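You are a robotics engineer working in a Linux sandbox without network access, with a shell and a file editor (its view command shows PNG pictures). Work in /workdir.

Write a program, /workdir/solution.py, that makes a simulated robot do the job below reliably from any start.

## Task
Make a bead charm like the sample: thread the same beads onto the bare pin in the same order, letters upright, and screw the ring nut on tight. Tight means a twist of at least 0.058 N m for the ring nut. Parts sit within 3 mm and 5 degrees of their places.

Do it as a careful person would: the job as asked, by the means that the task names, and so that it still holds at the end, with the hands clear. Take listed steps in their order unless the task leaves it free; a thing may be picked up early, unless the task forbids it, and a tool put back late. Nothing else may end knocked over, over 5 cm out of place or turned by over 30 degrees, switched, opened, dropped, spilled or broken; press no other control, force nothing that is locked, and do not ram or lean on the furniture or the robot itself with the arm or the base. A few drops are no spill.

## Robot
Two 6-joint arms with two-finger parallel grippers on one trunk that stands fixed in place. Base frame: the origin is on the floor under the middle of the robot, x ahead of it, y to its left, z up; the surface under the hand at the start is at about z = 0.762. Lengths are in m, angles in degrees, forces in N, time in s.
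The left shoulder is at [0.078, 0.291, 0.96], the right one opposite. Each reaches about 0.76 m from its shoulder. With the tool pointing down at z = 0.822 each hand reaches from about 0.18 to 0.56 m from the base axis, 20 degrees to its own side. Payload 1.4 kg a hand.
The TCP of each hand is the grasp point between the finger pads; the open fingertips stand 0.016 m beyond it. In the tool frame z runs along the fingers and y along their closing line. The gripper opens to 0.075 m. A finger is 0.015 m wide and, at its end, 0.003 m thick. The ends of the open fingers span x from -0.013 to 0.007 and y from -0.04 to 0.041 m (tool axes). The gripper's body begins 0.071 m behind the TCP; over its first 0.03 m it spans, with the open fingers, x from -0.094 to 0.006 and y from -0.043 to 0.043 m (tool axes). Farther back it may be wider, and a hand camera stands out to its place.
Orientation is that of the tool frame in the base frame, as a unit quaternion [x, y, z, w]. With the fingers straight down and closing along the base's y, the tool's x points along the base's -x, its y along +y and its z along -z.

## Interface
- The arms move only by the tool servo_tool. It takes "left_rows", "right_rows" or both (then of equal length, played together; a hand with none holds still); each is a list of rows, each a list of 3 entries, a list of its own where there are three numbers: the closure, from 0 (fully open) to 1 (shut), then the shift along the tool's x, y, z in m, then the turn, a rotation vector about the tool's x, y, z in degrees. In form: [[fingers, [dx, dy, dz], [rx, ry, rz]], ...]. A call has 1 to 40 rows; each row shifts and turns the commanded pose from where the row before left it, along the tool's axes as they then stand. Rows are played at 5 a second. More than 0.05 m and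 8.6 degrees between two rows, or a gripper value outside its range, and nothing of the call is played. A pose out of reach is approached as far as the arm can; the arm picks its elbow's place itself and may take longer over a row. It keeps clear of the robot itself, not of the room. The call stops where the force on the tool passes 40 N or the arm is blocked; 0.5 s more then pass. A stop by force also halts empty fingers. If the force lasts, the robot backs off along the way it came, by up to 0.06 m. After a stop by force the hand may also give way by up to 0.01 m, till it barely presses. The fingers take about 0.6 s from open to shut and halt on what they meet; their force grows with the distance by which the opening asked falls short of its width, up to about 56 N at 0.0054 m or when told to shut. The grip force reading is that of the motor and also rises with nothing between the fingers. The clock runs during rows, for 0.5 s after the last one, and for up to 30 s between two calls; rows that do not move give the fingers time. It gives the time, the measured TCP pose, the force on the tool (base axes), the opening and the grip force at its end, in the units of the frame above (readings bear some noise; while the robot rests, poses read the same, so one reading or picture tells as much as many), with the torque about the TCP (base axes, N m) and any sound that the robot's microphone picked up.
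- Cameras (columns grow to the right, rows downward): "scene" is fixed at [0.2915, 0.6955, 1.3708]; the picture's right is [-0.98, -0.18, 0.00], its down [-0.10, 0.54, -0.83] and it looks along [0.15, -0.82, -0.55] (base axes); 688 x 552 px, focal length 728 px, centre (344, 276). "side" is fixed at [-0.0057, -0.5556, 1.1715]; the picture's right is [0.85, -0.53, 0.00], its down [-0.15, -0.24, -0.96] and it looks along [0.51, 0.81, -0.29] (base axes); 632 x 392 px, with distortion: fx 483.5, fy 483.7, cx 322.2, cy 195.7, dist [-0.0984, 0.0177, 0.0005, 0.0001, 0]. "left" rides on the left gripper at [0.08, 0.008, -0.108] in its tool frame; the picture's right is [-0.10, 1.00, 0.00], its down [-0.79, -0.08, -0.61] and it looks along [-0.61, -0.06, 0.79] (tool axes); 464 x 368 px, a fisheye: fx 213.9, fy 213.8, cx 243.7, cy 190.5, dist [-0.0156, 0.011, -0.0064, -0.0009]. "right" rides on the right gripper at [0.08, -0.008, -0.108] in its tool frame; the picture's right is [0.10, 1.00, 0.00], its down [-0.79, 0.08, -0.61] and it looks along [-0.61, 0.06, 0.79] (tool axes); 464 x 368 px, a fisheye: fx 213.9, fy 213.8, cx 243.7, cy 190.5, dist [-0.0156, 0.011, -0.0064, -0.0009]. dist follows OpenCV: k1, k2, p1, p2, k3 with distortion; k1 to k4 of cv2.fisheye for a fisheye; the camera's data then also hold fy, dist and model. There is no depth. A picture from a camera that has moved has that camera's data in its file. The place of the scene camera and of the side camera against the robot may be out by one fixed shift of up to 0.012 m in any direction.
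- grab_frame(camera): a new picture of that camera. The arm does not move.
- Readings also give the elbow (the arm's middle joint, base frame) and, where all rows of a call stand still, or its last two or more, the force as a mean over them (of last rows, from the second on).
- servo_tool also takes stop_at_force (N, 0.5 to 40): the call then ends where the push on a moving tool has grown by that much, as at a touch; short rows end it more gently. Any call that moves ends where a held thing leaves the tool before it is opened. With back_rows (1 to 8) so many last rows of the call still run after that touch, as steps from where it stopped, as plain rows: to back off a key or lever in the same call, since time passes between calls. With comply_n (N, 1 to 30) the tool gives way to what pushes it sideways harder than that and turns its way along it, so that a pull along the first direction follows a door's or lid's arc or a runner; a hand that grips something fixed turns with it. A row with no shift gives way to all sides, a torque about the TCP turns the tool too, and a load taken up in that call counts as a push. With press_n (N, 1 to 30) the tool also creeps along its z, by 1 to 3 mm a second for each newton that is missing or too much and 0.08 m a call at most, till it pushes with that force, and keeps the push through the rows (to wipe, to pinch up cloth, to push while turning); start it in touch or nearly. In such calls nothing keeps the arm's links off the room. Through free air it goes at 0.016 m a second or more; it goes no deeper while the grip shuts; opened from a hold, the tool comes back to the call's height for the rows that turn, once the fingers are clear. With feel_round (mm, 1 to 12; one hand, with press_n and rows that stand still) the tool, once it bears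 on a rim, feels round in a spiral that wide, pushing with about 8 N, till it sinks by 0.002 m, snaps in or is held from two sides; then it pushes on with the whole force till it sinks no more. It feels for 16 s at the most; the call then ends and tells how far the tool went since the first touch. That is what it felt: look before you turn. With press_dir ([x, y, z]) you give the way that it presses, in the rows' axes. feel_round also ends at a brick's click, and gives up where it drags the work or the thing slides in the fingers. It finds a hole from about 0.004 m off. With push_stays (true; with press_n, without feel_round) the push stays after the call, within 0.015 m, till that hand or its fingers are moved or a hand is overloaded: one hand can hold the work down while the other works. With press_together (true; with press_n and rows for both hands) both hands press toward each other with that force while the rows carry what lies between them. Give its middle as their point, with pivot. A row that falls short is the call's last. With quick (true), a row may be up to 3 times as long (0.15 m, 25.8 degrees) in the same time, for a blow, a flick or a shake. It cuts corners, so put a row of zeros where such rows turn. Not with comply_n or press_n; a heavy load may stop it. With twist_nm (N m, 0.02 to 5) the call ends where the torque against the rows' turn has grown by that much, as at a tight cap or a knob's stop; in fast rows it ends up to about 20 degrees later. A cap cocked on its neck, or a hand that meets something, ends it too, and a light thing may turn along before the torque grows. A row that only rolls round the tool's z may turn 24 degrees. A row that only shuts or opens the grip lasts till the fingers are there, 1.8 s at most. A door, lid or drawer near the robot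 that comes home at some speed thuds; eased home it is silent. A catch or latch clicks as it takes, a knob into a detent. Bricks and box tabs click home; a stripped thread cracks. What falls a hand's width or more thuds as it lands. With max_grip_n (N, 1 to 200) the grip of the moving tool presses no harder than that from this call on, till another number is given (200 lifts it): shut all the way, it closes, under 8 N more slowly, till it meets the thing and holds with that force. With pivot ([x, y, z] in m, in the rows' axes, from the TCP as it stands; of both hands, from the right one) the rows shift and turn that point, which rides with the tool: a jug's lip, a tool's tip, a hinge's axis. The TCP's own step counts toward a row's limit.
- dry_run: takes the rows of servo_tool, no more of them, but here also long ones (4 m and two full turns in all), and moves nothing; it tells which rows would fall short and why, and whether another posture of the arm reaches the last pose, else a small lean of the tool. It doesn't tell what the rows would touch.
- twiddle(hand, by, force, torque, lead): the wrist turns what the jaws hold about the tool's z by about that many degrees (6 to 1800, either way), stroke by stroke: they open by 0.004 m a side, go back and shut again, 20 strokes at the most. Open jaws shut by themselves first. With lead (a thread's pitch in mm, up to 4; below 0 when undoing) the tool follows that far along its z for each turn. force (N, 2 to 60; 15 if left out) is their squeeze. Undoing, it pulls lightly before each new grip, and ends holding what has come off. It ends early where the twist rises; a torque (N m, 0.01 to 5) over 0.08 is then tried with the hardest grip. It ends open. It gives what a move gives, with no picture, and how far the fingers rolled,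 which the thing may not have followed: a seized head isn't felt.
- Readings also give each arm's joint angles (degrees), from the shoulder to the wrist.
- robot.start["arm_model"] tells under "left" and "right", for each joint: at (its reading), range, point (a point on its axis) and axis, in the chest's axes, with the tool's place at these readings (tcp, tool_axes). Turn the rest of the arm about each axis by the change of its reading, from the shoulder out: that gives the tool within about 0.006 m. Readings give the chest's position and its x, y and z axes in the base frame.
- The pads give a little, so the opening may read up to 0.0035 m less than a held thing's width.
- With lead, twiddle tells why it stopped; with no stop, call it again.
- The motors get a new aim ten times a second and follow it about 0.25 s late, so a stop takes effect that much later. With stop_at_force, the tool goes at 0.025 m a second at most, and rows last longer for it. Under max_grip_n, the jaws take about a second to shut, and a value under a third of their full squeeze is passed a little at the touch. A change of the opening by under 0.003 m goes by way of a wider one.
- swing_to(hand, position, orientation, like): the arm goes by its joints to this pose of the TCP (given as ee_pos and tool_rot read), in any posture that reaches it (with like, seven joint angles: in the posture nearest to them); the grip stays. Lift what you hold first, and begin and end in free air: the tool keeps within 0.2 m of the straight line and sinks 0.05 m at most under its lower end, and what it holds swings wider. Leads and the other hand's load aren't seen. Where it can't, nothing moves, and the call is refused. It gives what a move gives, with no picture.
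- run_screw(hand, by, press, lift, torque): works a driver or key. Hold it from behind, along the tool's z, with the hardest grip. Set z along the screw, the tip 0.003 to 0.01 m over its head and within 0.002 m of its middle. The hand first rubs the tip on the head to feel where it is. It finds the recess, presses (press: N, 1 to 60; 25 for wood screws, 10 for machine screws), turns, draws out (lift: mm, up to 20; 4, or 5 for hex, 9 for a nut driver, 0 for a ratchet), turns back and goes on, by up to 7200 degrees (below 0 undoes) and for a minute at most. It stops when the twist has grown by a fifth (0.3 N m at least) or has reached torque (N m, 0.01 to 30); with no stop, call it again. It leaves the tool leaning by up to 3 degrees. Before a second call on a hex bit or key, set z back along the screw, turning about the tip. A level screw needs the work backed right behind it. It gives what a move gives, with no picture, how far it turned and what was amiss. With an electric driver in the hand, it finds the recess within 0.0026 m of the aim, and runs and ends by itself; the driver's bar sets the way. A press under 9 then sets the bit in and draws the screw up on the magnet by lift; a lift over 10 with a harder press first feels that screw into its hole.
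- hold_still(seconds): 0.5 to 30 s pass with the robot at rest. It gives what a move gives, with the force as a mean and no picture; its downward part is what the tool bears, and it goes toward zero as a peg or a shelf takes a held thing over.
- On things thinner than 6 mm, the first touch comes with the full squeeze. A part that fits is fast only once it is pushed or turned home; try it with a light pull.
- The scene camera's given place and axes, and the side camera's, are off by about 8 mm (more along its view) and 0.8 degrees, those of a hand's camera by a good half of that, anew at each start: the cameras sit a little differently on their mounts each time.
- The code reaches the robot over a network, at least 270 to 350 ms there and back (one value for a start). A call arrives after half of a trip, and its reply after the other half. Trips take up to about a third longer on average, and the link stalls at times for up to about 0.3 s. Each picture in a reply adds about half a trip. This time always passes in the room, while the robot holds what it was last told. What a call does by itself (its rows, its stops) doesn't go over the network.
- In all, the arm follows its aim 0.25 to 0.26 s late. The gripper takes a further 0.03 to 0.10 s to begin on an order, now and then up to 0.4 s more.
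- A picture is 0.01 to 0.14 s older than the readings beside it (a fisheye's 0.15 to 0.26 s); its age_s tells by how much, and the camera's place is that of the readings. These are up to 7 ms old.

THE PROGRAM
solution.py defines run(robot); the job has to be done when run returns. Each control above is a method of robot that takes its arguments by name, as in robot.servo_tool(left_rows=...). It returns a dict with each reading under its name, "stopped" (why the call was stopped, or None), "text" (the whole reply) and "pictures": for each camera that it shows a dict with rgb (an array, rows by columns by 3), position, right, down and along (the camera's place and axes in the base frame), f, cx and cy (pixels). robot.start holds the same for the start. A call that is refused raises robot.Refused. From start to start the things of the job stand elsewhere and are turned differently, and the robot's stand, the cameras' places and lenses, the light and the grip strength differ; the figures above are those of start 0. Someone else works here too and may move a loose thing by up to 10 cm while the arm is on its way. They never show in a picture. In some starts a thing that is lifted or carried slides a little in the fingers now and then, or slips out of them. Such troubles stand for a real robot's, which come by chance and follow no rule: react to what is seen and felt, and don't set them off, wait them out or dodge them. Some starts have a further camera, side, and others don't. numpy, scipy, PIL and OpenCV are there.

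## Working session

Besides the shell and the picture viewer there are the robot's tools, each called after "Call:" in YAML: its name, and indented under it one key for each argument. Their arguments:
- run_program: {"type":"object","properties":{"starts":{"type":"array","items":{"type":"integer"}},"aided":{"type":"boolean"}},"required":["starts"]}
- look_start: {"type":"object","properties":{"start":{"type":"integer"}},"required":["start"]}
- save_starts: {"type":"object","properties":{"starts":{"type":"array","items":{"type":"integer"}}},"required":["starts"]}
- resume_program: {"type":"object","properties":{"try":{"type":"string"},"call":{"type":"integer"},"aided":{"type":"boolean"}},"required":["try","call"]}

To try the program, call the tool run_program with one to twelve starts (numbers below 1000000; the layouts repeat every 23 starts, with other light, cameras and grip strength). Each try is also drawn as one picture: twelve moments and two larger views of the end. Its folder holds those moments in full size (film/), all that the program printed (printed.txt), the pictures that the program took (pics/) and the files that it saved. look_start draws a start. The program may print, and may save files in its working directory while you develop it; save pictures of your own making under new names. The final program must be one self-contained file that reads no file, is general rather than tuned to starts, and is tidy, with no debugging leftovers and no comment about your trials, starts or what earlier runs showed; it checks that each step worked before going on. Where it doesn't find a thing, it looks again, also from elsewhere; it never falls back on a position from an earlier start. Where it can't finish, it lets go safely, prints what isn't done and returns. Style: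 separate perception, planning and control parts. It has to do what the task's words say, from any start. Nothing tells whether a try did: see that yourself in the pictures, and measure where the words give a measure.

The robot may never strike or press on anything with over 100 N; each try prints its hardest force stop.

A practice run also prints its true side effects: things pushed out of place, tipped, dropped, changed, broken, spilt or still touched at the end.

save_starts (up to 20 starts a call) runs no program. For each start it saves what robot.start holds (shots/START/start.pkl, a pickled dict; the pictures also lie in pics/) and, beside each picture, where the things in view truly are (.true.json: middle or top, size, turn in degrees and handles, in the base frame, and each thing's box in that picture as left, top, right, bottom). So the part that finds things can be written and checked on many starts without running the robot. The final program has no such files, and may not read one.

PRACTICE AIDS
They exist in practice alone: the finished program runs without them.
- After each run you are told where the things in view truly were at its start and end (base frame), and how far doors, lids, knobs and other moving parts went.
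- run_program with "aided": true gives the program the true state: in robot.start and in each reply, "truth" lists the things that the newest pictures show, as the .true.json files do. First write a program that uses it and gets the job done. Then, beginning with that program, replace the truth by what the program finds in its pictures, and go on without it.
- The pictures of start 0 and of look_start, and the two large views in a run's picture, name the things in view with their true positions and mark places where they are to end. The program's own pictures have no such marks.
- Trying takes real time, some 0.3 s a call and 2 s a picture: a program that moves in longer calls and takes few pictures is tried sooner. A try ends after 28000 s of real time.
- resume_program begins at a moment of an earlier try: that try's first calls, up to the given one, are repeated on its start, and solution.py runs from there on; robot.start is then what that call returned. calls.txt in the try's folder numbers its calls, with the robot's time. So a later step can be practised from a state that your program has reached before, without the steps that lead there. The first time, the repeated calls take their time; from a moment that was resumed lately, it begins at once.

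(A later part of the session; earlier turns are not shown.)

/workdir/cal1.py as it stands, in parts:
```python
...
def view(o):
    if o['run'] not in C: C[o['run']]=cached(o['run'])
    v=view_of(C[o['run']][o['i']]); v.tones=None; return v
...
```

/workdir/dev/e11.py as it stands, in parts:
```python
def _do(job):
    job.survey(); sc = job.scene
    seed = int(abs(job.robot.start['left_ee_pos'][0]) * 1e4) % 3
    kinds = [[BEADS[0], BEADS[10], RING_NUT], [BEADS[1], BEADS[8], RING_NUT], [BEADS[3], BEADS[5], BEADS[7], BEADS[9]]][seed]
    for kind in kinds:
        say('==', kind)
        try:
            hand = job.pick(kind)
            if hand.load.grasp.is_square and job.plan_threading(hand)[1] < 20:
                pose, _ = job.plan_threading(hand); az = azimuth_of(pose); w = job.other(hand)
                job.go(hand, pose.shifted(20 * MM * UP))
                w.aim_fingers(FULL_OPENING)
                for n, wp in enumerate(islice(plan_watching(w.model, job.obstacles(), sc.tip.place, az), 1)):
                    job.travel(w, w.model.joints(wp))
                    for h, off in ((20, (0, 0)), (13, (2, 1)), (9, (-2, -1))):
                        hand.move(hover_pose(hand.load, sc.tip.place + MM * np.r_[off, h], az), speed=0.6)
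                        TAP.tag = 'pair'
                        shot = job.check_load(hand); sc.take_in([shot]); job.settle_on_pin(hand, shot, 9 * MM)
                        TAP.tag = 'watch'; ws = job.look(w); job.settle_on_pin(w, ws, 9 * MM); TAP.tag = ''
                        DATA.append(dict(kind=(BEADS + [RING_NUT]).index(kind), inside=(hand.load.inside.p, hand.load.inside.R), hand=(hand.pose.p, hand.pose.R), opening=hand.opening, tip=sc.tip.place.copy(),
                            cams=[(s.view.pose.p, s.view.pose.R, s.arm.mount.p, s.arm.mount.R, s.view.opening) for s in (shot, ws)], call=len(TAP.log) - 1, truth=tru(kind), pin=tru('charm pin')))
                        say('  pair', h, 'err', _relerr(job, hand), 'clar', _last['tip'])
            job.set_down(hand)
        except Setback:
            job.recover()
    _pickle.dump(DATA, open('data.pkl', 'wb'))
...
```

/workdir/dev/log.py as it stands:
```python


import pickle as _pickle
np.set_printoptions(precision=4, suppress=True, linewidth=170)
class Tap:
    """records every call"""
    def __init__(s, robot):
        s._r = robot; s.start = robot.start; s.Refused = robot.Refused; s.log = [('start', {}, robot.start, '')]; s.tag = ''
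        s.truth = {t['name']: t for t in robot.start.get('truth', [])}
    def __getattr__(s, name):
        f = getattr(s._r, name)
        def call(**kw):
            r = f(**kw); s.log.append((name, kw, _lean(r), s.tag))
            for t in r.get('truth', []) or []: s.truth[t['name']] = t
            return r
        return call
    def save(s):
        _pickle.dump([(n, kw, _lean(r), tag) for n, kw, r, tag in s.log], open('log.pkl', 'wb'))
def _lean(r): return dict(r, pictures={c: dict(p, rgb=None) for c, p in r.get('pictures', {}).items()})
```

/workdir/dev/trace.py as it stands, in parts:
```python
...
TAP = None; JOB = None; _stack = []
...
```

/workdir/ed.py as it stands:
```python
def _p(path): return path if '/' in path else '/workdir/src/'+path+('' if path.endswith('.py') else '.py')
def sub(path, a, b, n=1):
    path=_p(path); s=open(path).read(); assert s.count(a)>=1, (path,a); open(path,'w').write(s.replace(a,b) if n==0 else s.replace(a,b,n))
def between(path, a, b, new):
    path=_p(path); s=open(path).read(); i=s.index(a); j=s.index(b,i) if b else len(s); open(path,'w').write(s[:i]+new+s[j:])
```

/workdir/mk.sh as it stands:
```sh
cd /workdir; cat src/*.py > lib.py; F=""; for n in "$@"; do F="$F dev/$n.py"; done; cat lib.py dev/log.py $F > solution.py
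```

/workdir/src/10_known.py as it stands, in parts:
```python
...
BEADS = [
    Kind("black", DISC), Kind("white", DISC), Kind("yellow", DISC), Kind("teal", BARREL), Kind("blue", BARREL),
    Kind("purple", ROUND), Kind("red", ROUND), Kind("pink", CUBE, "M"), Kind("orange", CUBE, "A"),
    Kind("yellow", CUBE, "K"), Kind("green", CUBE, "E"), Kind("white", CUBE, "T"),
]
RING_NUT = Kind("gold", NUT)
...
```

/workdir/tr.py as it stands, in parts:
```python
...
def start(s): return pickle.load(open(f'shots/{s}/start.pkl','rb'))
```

Call:
run_program:
  starts: [0,2,3,6,7,10,14,16,17]
  aided: true

```text
start 0: the program ran to its end; ended at 272 s after 133 calls; force stops 0; side effects: none; picture: runs/023_start0/film.png
truly, at the start (base frame, m): black disc bead middle [0.441, -0.086, 0.768], turned 158.0 degrees; teal barrel bead middle [0.426, 0.196, 0.779], turned 16.0 degrees; green letter bead middle [0.432, -0.027, 0.771], turned -45.0 degrees; yellow letter bead middle [0.352, 0.063, 0.771], turned 57.0 degrees; orange letter bead middle [0.64, 0.189, 0.771], turned -10.0 degrees; pink letter bead middle [0.53, 0.083, 0.771], turned -170.0 degrees; white disc bead middle [0.391, 0.107, 0.768], turned 108.0 degrees; purple round bead middle [0.576, 0.02, 0.771], turned 86.0 degrees; ring nut middle [0.51, 0.013, 0.779], turned 27.0 degrees; yellow disc bead middle [0.328, 0.185, 0.774], turned -91.0 degrees; red round bead middle [0.384, 0.24, 0.777], turned -92.0 degrees; charm pin middle [0.46, 0.055, 0.855], turned -90.0 degrees; bead board middle [0.411, 0.239, 0.765], turned -91.0 degrees; white letter bead middle [0.439, 0.294, 0.777], turned -83.0 degrees; blue barrel bead middle [0.494, 0.238, 0.779], turned -100.0 degrees; sample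 charm middle [0.593, -0.102, 0.866], turned -101.0 degrees
truly, at the end (base frame, m): black disc bead middle [0.441, -0.086, 0.768], turned 158.0 degrees; teal barrel bead middle [0.426, 0.196, 0.779], turned 16.0 degrees; green letter bead middle [0.432, -0.027, 0.771], turned -45.0 degrees; yellow letter bead middle [0.352, 0.063, 0.771], turned 57.0 degrees; orange letter bead middle [0.317, 0.104, 0.771], turned -44.0 degrees; pink letter bead middle [0.53, 0.083, 0.771], turned -170.0 degrees; white disc bead middle [0.394, 0.113, 0.768], turned 109.0 degrees; purple round bead middle [0.576, 0.02, 0.771], turned 86.0 degrees; ring nut middle [0.386, -0.07, 0.779], turned 31.0 degrees; folder middle [0.395, 0.529, 0.81], turned -88.0 degrees; folder middle [0.395, 0.533, 0.8], turned -93.0 degrees; folder middle [0.395, 0.551, 0.79], turned -85.0 degrees; folder middle [0.395, 0.541, 0.778], turned -92.0 degrees; folder middle [0.395, 0.545, 0.766], turned -87.0 degrees; red round bead middle [0.384, 0.24, 0.777], turned -92.0 degrees; white letter bead middle [0.439, 0.294, 0.777], turned -83.0 degrees
The charm is made and its nut is tight.

start 2: the program ran to its end; ended at 214 s after 100 calls; force stops 0; side effects: none; picture: runs/023_start2/film.png
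truly, at the start (base frame, m): black disc bead middle [0.334, -0.04, 0.768], turned 70.0 degrees; teal barrel bead middle [0.447, -0.199, 0.773], turned 154.0 degrees; green letter bead middle [0.505, -0.104, 0.771], turned -145.0 degrees; yellow letter bead middle [0.381, -0.043, 0.771], turned 80.0 degrees; orange letter bead middle [0.515, -0.142, 0.771], turned 102.0 degrees; pink letter bead middle [0.291, 0.162, 0.771], turned 28.0 degrees; white disc bead middle [0.652, 0.013, 0.768], turned -157.0 degrees; purple round bead middle [0.638, 0.131, 0.771], turned -120.0 degrees; ring nut middle [0.397, -0.138, 0.779], turned -104.0 degrees; folder middle [0.395, 0.379, 0.81], turned -88.0 degrees; folder middle [0.395, 0.383, 0.8], turned -93.0 degrees; folder middle [0.395, 0.401, 0.79], turned -85.0 degrees; folder middle [0.395, 0.391, 0.778], turned -92.0 degrees; folder middle [0.395, 0.395, 0.766], turned -87.0 degrees; charm pin middle [0.46, -0.095, 0.855], turned -90.0 degrees; yellow disc bead middle [0.353, 0.025, 0.774], turned -90.0 degrees
truly, at the end (base frame, m): black disc bead middle [0.343, -0.104, 0.768], turned 62.0 degrees; teal barrel bead middle [0.447, -0.199, 0.773], turned 154.0 degrees; green letter bead middle [0.385, -0.202, 0.771], turned -75.0 degrees; yellow letter bead middle [0.381, -0.043, 0.771], turned 80.0 degrees; orange letter bead middle [0.515, -0.142, 0.771], turned 102.0 degrees; pink letter bead middle [0.291, 0.162, 0.771], turned 28.0 degrees; white disc bead middle [0.652, 0.013, 0.768], turned -157.0 degrees; purple round bead middle [0.638, 0.131, 0.771], turned -120.0 degrees; ring nut middle [0.383, -0.145, 0.779], turned -151.0 degrees; paste tub lid middle [0.41, 0.652, 0.908], turned -90.0 degrees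; folder middle [0.395, 0.379, 0.81], turned -88.0 degrees; folder middle [0.395, 0.383, 0.8], turned -93.0 degrees; folder middle [0.395, 0.401, 0.79], turned -85.0 degrees; folder middle [0.395, 0.391, 0.778], turned -92.0 degrees; folder middle [0.395, 0.395, 0.766], turned -87.0 degrees; paste tub middle [0.41, 0.652, 0.836], turned -90.0 degrees
The charm is made and its nut is tight.

start 3: the program ran to its end; ended at 213 s after 105 calls; force stops 0; side effects: none; picture: runs/023_start3/film.png
truly, at the start (base frame, m): black disc bead middle [0.327, 0.079, 0.774], turned -55.0 degrees; teal barrel bead middle [0.38, -0.108, 0.773], turned 91.0 degrees; green letter bead middle [0.604, -0.001, 0.771], turned -140.0 degrees; yellow letter bead middle [0.302, 0.011, 0.771], turned 67.0 degrees; orange letter bead middle [0.509, -0.06, 0.771], turned -158.0 degrees; pink letter bead middle [0.558, -0.079, 0.771], turned -24.0 degrees; white disc bead middle [0.473, -0.193, 0.768], turned -59.0 degrees; purple round bead middle [0.3, 0.177, 0.771], turned -9.0 degrees; ring nut middle [0.37, -0.19, 0.779], turned -27.0 degrees; yellow disc bead middle [0.353, 0.025, 0.774], turned -90.0 degrees; red round bead middle [0.408, 0.08, 0.777], turned -91.0 degrees; charm pin middle [0.46, -0.095, 0.855], turned -90.0 degrees; bead board middle [0.435, 0.08, 0.765], turned -90.0 degrees; white letter bead middle [0.463, 0.135, 0.777], turned -82.0 degrees; sample charm middle [0.541, -0.3, 0.866], turned -60.0 degrees; blue barrel bead middle [0.518, 0.08, 0.779], turned -99.0 degrees
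truly, at the end (base frame, m): black disc bead middle [0.458, 0.05, 0.774], turned -44.0 degrees; teal barrel bead middle [0.38, -0.108, 0.773], turned 91.0 degrees; green letter bead middle [0.368, 0.109, 0.777], turned -121.0 degrees; yellow letter bead middle [0.302, 0.011, 0.771], turned 67.0 degrees; orange letter bead middle [0.509, -0.06, 0.771], turned -158.0 degrees; pink letter bead middle [0.558, -0.079, 0.771], turned -24.0 degrees; white disc bead middle [0.473, -0.193, 0.768], turned -59.0 degrees; purple round bead middle [0.3, 0.177, 0.771], turned -9.0 degrees; ring nut middle [0.372, -0.19, 0.779], turned -16.0 degrees; paste tub lid middle [0.41, 0.652, 0.908], turned -90.0 degrees; folder middle [0.395, 0.379, 0.81], turned -88.0 degrees; folder middle [0.395, 0.383, 0.8], turned -93.0 degrees; folder middle [0.395, 0.401, 0.79], turned -85.0 degrees; folder middle [0.395, 0.391, 0.778], turned -92.0 degrees; folder middle [0.395, 0.395, 0.766], turned -87.0 degrees; paste tub middle [0.41, 0.652, 0.836], turned -90.0 degrees
The charm is made and its nut is tight.

start 6: the program ran to its end; ended at 243 s after 132 calls; force stops 0; side effects: none; picture: runs/023_start6/film.png
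truly, at the start (base frame, m): black disc bead middle [0.637, 0.085, 0.768], turned 151.0 degrees; teal barrel bead middle [0.673, 0.18, 0.773], turned 100.0 degrees; green letter bead middle [0.365, -0.007, 0.771], turned 4.0 degrees; yellow letter bead middle [0.496, 0.11, 0.771], turned -167.0 degrees; orange letter bead middle [0.401, 0.109, 0.771], turned -47.0 degrees; pink letter bead middle [0.452, 0.117, 0.771], turned -123.0 degrees; white disc bead middle [0.451, -0.11, 0.768], turned -25.0 degrees; purple round bead middle [0.465, -0.056, 0.771], turned -129.0 degrees; ring nut middle [0.544, 0.066, 0.779], turned -65.0 degrees; yellow disc bead middle [0.353, 0.175, 0.774], turned -90.0 degrees; red round bead middle [0.408, 0.23, 0.777], turned -91.0 degrees; charm pin middle [0.46, 0.055, 0.855], turned -90.0 degrees; bead board middle [0.435, 0.23, 0.765], turned -90.0 degrees; white letter bead middle [0.463, 0.285, 0.777], turned -82.0 degrees; blue barrel bead middle [0.518, 0.23, 0.779], turned -99.0 degrees; sample charm middle [0.575, -0.099, 0.866], turned -61.0 degrees
truly, at the end (base frame, m): black disc bead middle [0.364, 0.059, 0.768], turned 128.0 degrees; teal barrel bead middle [0.673, 0.18, 0.773], turned 100.0 degrees; green letter bead middle [0.401, 0.002, 0.771], turned 45.0 degrees; yellow letter bead middle [0.496, 0.11, 0.771], turned -167.0 degrees; orange letter bead middle [0.401, 0.109, 0.771], turned -47.0 degrees; pink letter bead middle [0.452, 0.117, 0.771], turned -123.0 degrees; white disc bead middle [0.451, -0.11, 0.768], turned -25.0 degrees; purple round bead middle [0.465, -0.056, 0.771], turned -129.0 degrees; ring nut middle [0.462, 0.201, 0.785], turned -14.0 degrees; folder middle [0.395, 0.529, 0.81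], turned -88.0 degrees; folder middle [0.395, 0.533, 0.8], turned -93.0 degrees; folder middle [0.395, 0.551, 0.79], turned -85.0 degrees; folder middle [0.395, 0.541, 0.778], turned -92.0 degrees; folder middle [0.395, 0.545, 0.766], turned -87.0 degrees; red round bead middle [0.408, 0.23, 0.777], turned -91.0 degrees; white letter bead middle [0.463, 0.285, 0.777], turned -82.0 degrees
The charm is made and its nut is tight.

start 7: the program ran to its end; ended at 245 s after 119 calls; force stops 0; side effects: none; picture: runs/023_start7/film.png
truly, at the start (base frame, m): black disc bead middle [0.527, -0.071, 0.768], turned -60.0 degrees; teal barrel bead middle [0.582, 0.22, 0.773], turned -176.0 degrees; green letter bead middle [0.337, 0.32, 0.777], turned -61.0 degrees; yellow letter bead middle [0.42, 0.13, 0.771], turned -147.0 degrees; orange letter bead middle [0.362, -0.028, 0.771], turned -118.0 degrees; pink letter bead middle [0.433, 0.024, 0.771], turned -77.0 degrees; white disc bead middle [0.542, 0.074, 0.768], turned 77.0 degrees; purple round bead middle [0.306, 0.143, 0.771], turned 42.0 degrees; ring nut middle [0.349, 0.025, 0.779], turned 98.0 degrees; yellow disc bead middle [0.344, 0.225, 0.774], turned -86.0 degrees; charm pin middle [0.46, 0.105, 0.855], turned -90.0 degrees; red round bead middle [0.395, 0.284, 0.777], turned -87.0 degrees; bead board middle [0.422, 0.286, 0.765], turned -86.0 degrees; white letter bead middle [0.446, 0.343, 0.777], turned -78.0 degrees; blue barrel bead middle [0.505, 0.292, 0.779], turned -95.0 degrees
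truly, at the end (base frame, m): black disc bead middle [0.538, -0.032, 0.768], turned -88.0 degrees; teal barrel bead middle [0.582, 0.22, 0.773], turned -176.0 degrees; green letter bead middle [0.359, 0.115, 0.771], turned -121.0 degrees; yellow letter bead middle [0.42, 0.13, 0.771], turned -147.0 degrees; orange letter bead middle [0.362, -0.028, 0.771], turned -118.0 degrees; pink letter bead middle [0.433, 0.024, 0.771], turned -77.0 degrees; white disc bead middle [0.542, 0.074, 0.768], turned 77.0 degrees; purple round bead middle [0.306, 0.143, 0.771], turned 42.0 degrees; ring nut middle [0.381, 0.048, 0.779], turned 133.0 degrees; folder middle [0.395, 0.579, 0.81], turned -88.0 degrees; folder middle [0.395, 0.583, 0.8], turned -93.0 degrees; folder middle [0.395, 0.601, 0.79], turned -85.0 degrees; folder middle [0.395, 0.591, 0.778], turned -92.0 degrees; folder middle [0.395, 0.595, 0.766], turned -87.0 degrees; red round bead middle [0.395, 0.284, 0.777], turned -87.0 degrees; white letter bead middle [0.446, 0.343, 0.777], turned -78.0 degrees
The charm is made and its nut is tight.

start 10: the program ran to its end; ended at 255 s after 118 calls; force stops 0; side effects: none; picture: runs/023_start10/film.png
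truly, at the start (base frame, m): black disc bead middle [0.316, 0.022, 0.768], turned 87.0 degrees; teal barrel bead middle [0.337, -0.119, 0.773], turned -111.0 degrees; green letter bead middle [0.61, 0.108, 0.771], turned -22.0 degrees; yellow letter bead middle [0.455, 0.062, 0.777], turned -113.0 degrees; orange letter bead middle [0.409, -0.001, 0.771], turned 25.0 degrees; pink letter bead middle [0.365, -0.198, 0.771], turned -42.0 degrees; white disc bead middle [0.294, 0.21, 0.768], turned -57.0 degrees; purple round bead middle [0.495, 0.075, 0.777], turned 153.0 degrees; ring nut middle [0.473, -0.194, 0.779], turned 11.0 degrees; yellow disc bead middle [0.338, 0.083, 0.774], turned -90.0 degrees; red round bead middle [0.393, 0.138, 0.777], turned -91.0 degrees; charm pin middle [0.46, -0.045, 0.855], turned -90.0 degrees; bead board middle [0.42, 0.138, 0.765], turned -90.0 degrees; white letter bead middle [0.449, 0.193, 0.777], turned -82.0 degrees; blue barrel bead middle [0.503, 0.138, 0.779], turned -99.0 degrees; sample charm middle [0.549, -0.249, 0.866], turned -83.0 degrees
truly, at the end (base frame, m): black disc bead middle [0.316, 0.022, 0.768], turned 87.0 degrees; teal barrel bead middle [0.337, -0.119, 0.773], turned -111.0 degrees; green letter bead middle [0.61, 0.108, 0.771], turned -22.0 degrees; yellow letter bead middle [0.455, 0.062, 0.777], turned -113.0 degrees; orange letter bead middle [0.472, -0.134, 0.771], turned 16.0 degrees; pink letter bead middle [0.365, -0.198, 0.771], turned -42.0 degrees; white disc bead middle [0.412, -0.104, 0.768], turned -163.0 degrees; purple round bead middle [0.495, 0.075, 0.777], turned 153.0 degrees; ring nut middle [0.372, -0.053, 0.779], turned 31.0 degrees; folder middle [0.395, 0.429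, 0.81], turned -88.0 degrees; folder middle [0.395, 0.433, 0.8], turned -93.0 degrees; folder middle [0.395, 0.451, 0.79], turned -85.0 degrees; folder middle [0.395, 0.441, 0.778], turned -92.0 degrees; folder middle [0.395, 0.445, 0.766], turned -87.0 degrees; paste tub lid middle [0.41, 0.702, 0.908], turned -90.0 degrees; sample charm middle [0.549, -0.249, 0.866], turned -83.0 degrees
The charm is made and its nut is tight.

start 14: the program ran to its end; ended at 311 s after 154 calls; force stops 0; side effects: none; picture: runs/023_start14/film.png
truly, at the start (base frame, m): black disc bead middle [0.49, -0.149, 0.768], turned -110.0 degrees; teal barrel bead middle [0.36, -0.1, 0.773], turned -94.0 degrees; green letter bead middle [0.343, 0.156, 0.771], turned 92.0 degrees; yellow letter bead middle [0.349, 0.233, 0.771], turned -156.0 degrees; orange letter bead middle [0.562, -0.022, 0.771], turned -144.0 degrees; pink letter bead middle [0.347, -0.042, 0.771], turned -168.0 degrees; white disc bead middle [0.643, 0.169, 0.768], turned -37.0 degrees; purple round bead middle [0.453, 0.002, 0.771], turned 55.0 degrees; ring nut middle [0.344, 0.011, 0.779], turned -48.0 degrees; yellow disc bead middle [0.403, 0.075, 0.774], turned -90.0 degrees; red round bead middle [0.458, 0.13, 0.777], turned -91.0 degrees; charm pin middle [0.51, -0.045, 0.855], turned -90.0 degrees; bead board middle [0.485, 0.13, 0.765], turned -90.0 degrees; white letter bead middle [0.513, 0.185, 0.777], turned -82.0 degrees; folder middle [0.445, 0.429, 0.81], turned -88.0 degrees; blue barrel bead middle [0.568, 0.13, 0.779], turned -99.0 degrees
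truly, at the end (base frame, m): black disc bead middle [0.49, -0.149, 0.768], turned -110.0 degrees; teal barrel bead middle [0.448, -0.101, 0.773], turned -94.0 degrees; green letter bead middle [0.343, 0.156, 0.771], turned 92.0 degrees; yellow letter bead middle [0.426, -0.162, 0.771], turned 104.0 degrees; orange letter bead middle [0.562, -0.022, 0.771], turned -144.0 degrees; pink letter bead middle [0.384, -0.101, 0.771], turned -151.0 degrees; white disc bead middle [0.643, 0.169, 0.768], turned -37.0 degrees; purple round bead middle [0.511, 0.099, 0.777], turned 65.0 degrees; ring nut middle [0.344, 0.011, 0.779], turned -48.0 degrees; folder middle [0.445, 0.429, 0.81], turned -88.0 degrees; folder middle [0.445, 0.433, 0.8], turned -93.0 degrees; folder middle [0.445, 0.451, 0.79], turned -85.0 degrees; folder middle [0.445, 0.441, 0.778], turned -92.0 degrees; folder middle [0.445, 0.445, 0.766], turned -87.0 degrees; paste tub middle [0.46, 0.702, 0.836], turned -90.0 degrees; charm pin middle [0.51, -0.045, 0.855], turned -90.0 degrees
The charm is made and its nut is tight.

start 16: the program ran to its end; ended at 357 s after 174 calls; force stops 0; side effects: none; picture: runs/023_start16/film.png
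truly, at the start (base frame, m): black disc bead middle [0.453, 0.01, 0.768], turned -24.0 degrees; teal barrel bead middle [0.584, 0.087, 0.773], turned 18.0 degrees; green letter bead middle [0.25, 0.26, 0.771], turned -34.0 degrees; yellow letter bead middle [0.288, 0.083, 0.771], turned 92.0 degrees; orange letter bead middle [0.508, 0.017, 0.771], turned -89.0 degrees; pink letter bead middle [0.388, -0.065, 0.771], turned -131.0 degrees; white disc bead middle [0.247, 0.065, 0.768], turned 13.0 degrees; purple round bead middle [0.242, 0.314, 0.771], turned -93.0 degrees; ring nut middle [0.256, 0.01, 0.779], turned 177.0 degrees; yellow disc bead middle [0.303, 0.175, 0.774], turned -90.0 degrees; red round bead middle [0.358, 0.23, 0.777], turned -91.0 degrees; bead board middle [0.385, 0.23, 0.765], turned -90.0 degrees; charm pin middle [0.41, 0.055, 0.855], turned -90.0 degrees; white letter bead middle [0.413, 0.285, 0.777], turned -82.0 degrees; blue barrel bead middle [0.468, 0.23, 0.779], turned -99.0 degrees; folder middle [0.345, 0.529, 0.81], turned -88.0 degrees
truly, at the end (base frame, m): black disc bead middle [0.453, 0.01, 0.768], turned -24.0 degrees; teal barrel bead middle [0.49, 0.077, 0.773], turned -23.0 degrees; green letter bead middle [0.25, 0.26, 0.771], turned -34.0 degrees; yellow letter bead middle [0.331, 0.036, 0.771], turned 135.0 degrees; orange letter bead middle [0.508, 0.017, 0.771], turned -89.0 degrees; pink letter bead middle [0.352, 0.098, 0.771], turned -120.0 degrees; white disc bead middle [0.247, 0.065, 0.768], turned 13.0 degrees; purple round bead middle [0.407, 0.198, 0.777], turned 165.0 degrees; ring nut middle [0.256, 0.01, 0.779], turned 177.0 degrees; folder middle [0.345, 0.529, 0.81], turned -88.0 degrees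; folder middle [0.345, 0.533, 0.8], turned -93.0 degrees; folder middle [0.345, 0.541, 0.778], turned -92.0 degrees; folder middle [0.345, 0.545, 0.766], turned -87.0 degrees; white letter bead middle [0.413, 0.285, 0.777], turned -82.0 degrees; red round bead middle [0.358, 0.23, 0.777], turned -91.0 degrees; bead board middle [0.385, 0.23, 0.765], turned -90.0 degrees
The charm is made and its nut is tight.

start 17: the program ran to its end; ended at 309 s after 163 calls; force stops 0; side effects: none; picture: runs/023_start17/film.png
truly, at the start (base frame, m): black disc bead middle [0.384, -0.028, 0.768], turned -117.0 degrees; teal barrel bead middle [0.52, -0.085, 0.773], turned 14.0 degrees; green letter bead middle [0.364, -0.166, 0.771], turned -142.0 degrees; yellow letter bead middle [0.366, -0.078, 0.771], turned -82.0 degrees; orange letter bead middle [0.697, -0.034, 0.771], turned -156.0 degrees; pink letter bead middle [0.332, -0.064, 0.771], turned 87.0 degrees; white disc bead middle [0.514, 0.079, 0.774], turned -127.0 degrees; purple round bead middle [0.413, -0.11, 0.771], turned 140.0 degrees; ring nut middle [0.516, -0.133, 0.779], turned 172.0 degrees; yellow disc bead middle [0.353, 0.075, 0.774], turned -90.0 degrees; red round bead middle [0.408, 0.13, 0.777], turned -91.0 degrees; charm pin middle [0.46, -0.045, 0.855], turned -90.0 degrees; bead board middle [0.435, 0.13, 0.765], turned -90.0 degrees; white letter bead middle [0.463, 0.185, 0.777], turned -82.0 degrees; blue barrel bead middle [0.518, 0.13, 0.779], turned -99.0 degrees; sample charm middle [0.656, -0.147, 0.866], turned -90.0 degrees
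truly, at the end (base frame, m): black disc bead middle [0.384, -0.028, 0.768], turned -117.0 degrees; teal barrel bead middle [0.453, -0.153, 0.773], turned -71.0 degrees; green letter bead middle [0.364, -0.166, 0.771], turned -142.0 degrees; yellow letter bead middle [0.466, 0.131, 0.777], turned -29.0 degrees; orange letter bead middle [0.697, -0.034, 0.771], turned -156.0 degrees; pink letter bead middle [0.369, 0.166, 0.777], turned 151.0 degrees; white disc bead middle [0.514, 0.079, 0.774], turned -127.0 degrees; purple round bead middle [0.446, 0.091, 0.777], turned 151.0 degrees; ring nut middle [0.516, -0.133, 0.779], turned 172.0 degrees; folder middle [0.395, 0.429, 0.81], turned -88.0 degrees; folder middle [0.395, 0.433, 0.8], turned -93.0 degrees; folder middle [0.395, 0.451, 0.79], turned -85.0 degrees; folder middle [0.395, 0.441, 0.778], turned -92.0 degrees; folder middle [0.395, 0.445, 0.766], turned -87.0 degrees; paste tub middle [0.41, 0.702, 0.836], turned -90.0 degrees; charm pin middle [0.46, -0.045, 0.855], turned -90.0 degrees
The charm is made and its nut is tight.
```

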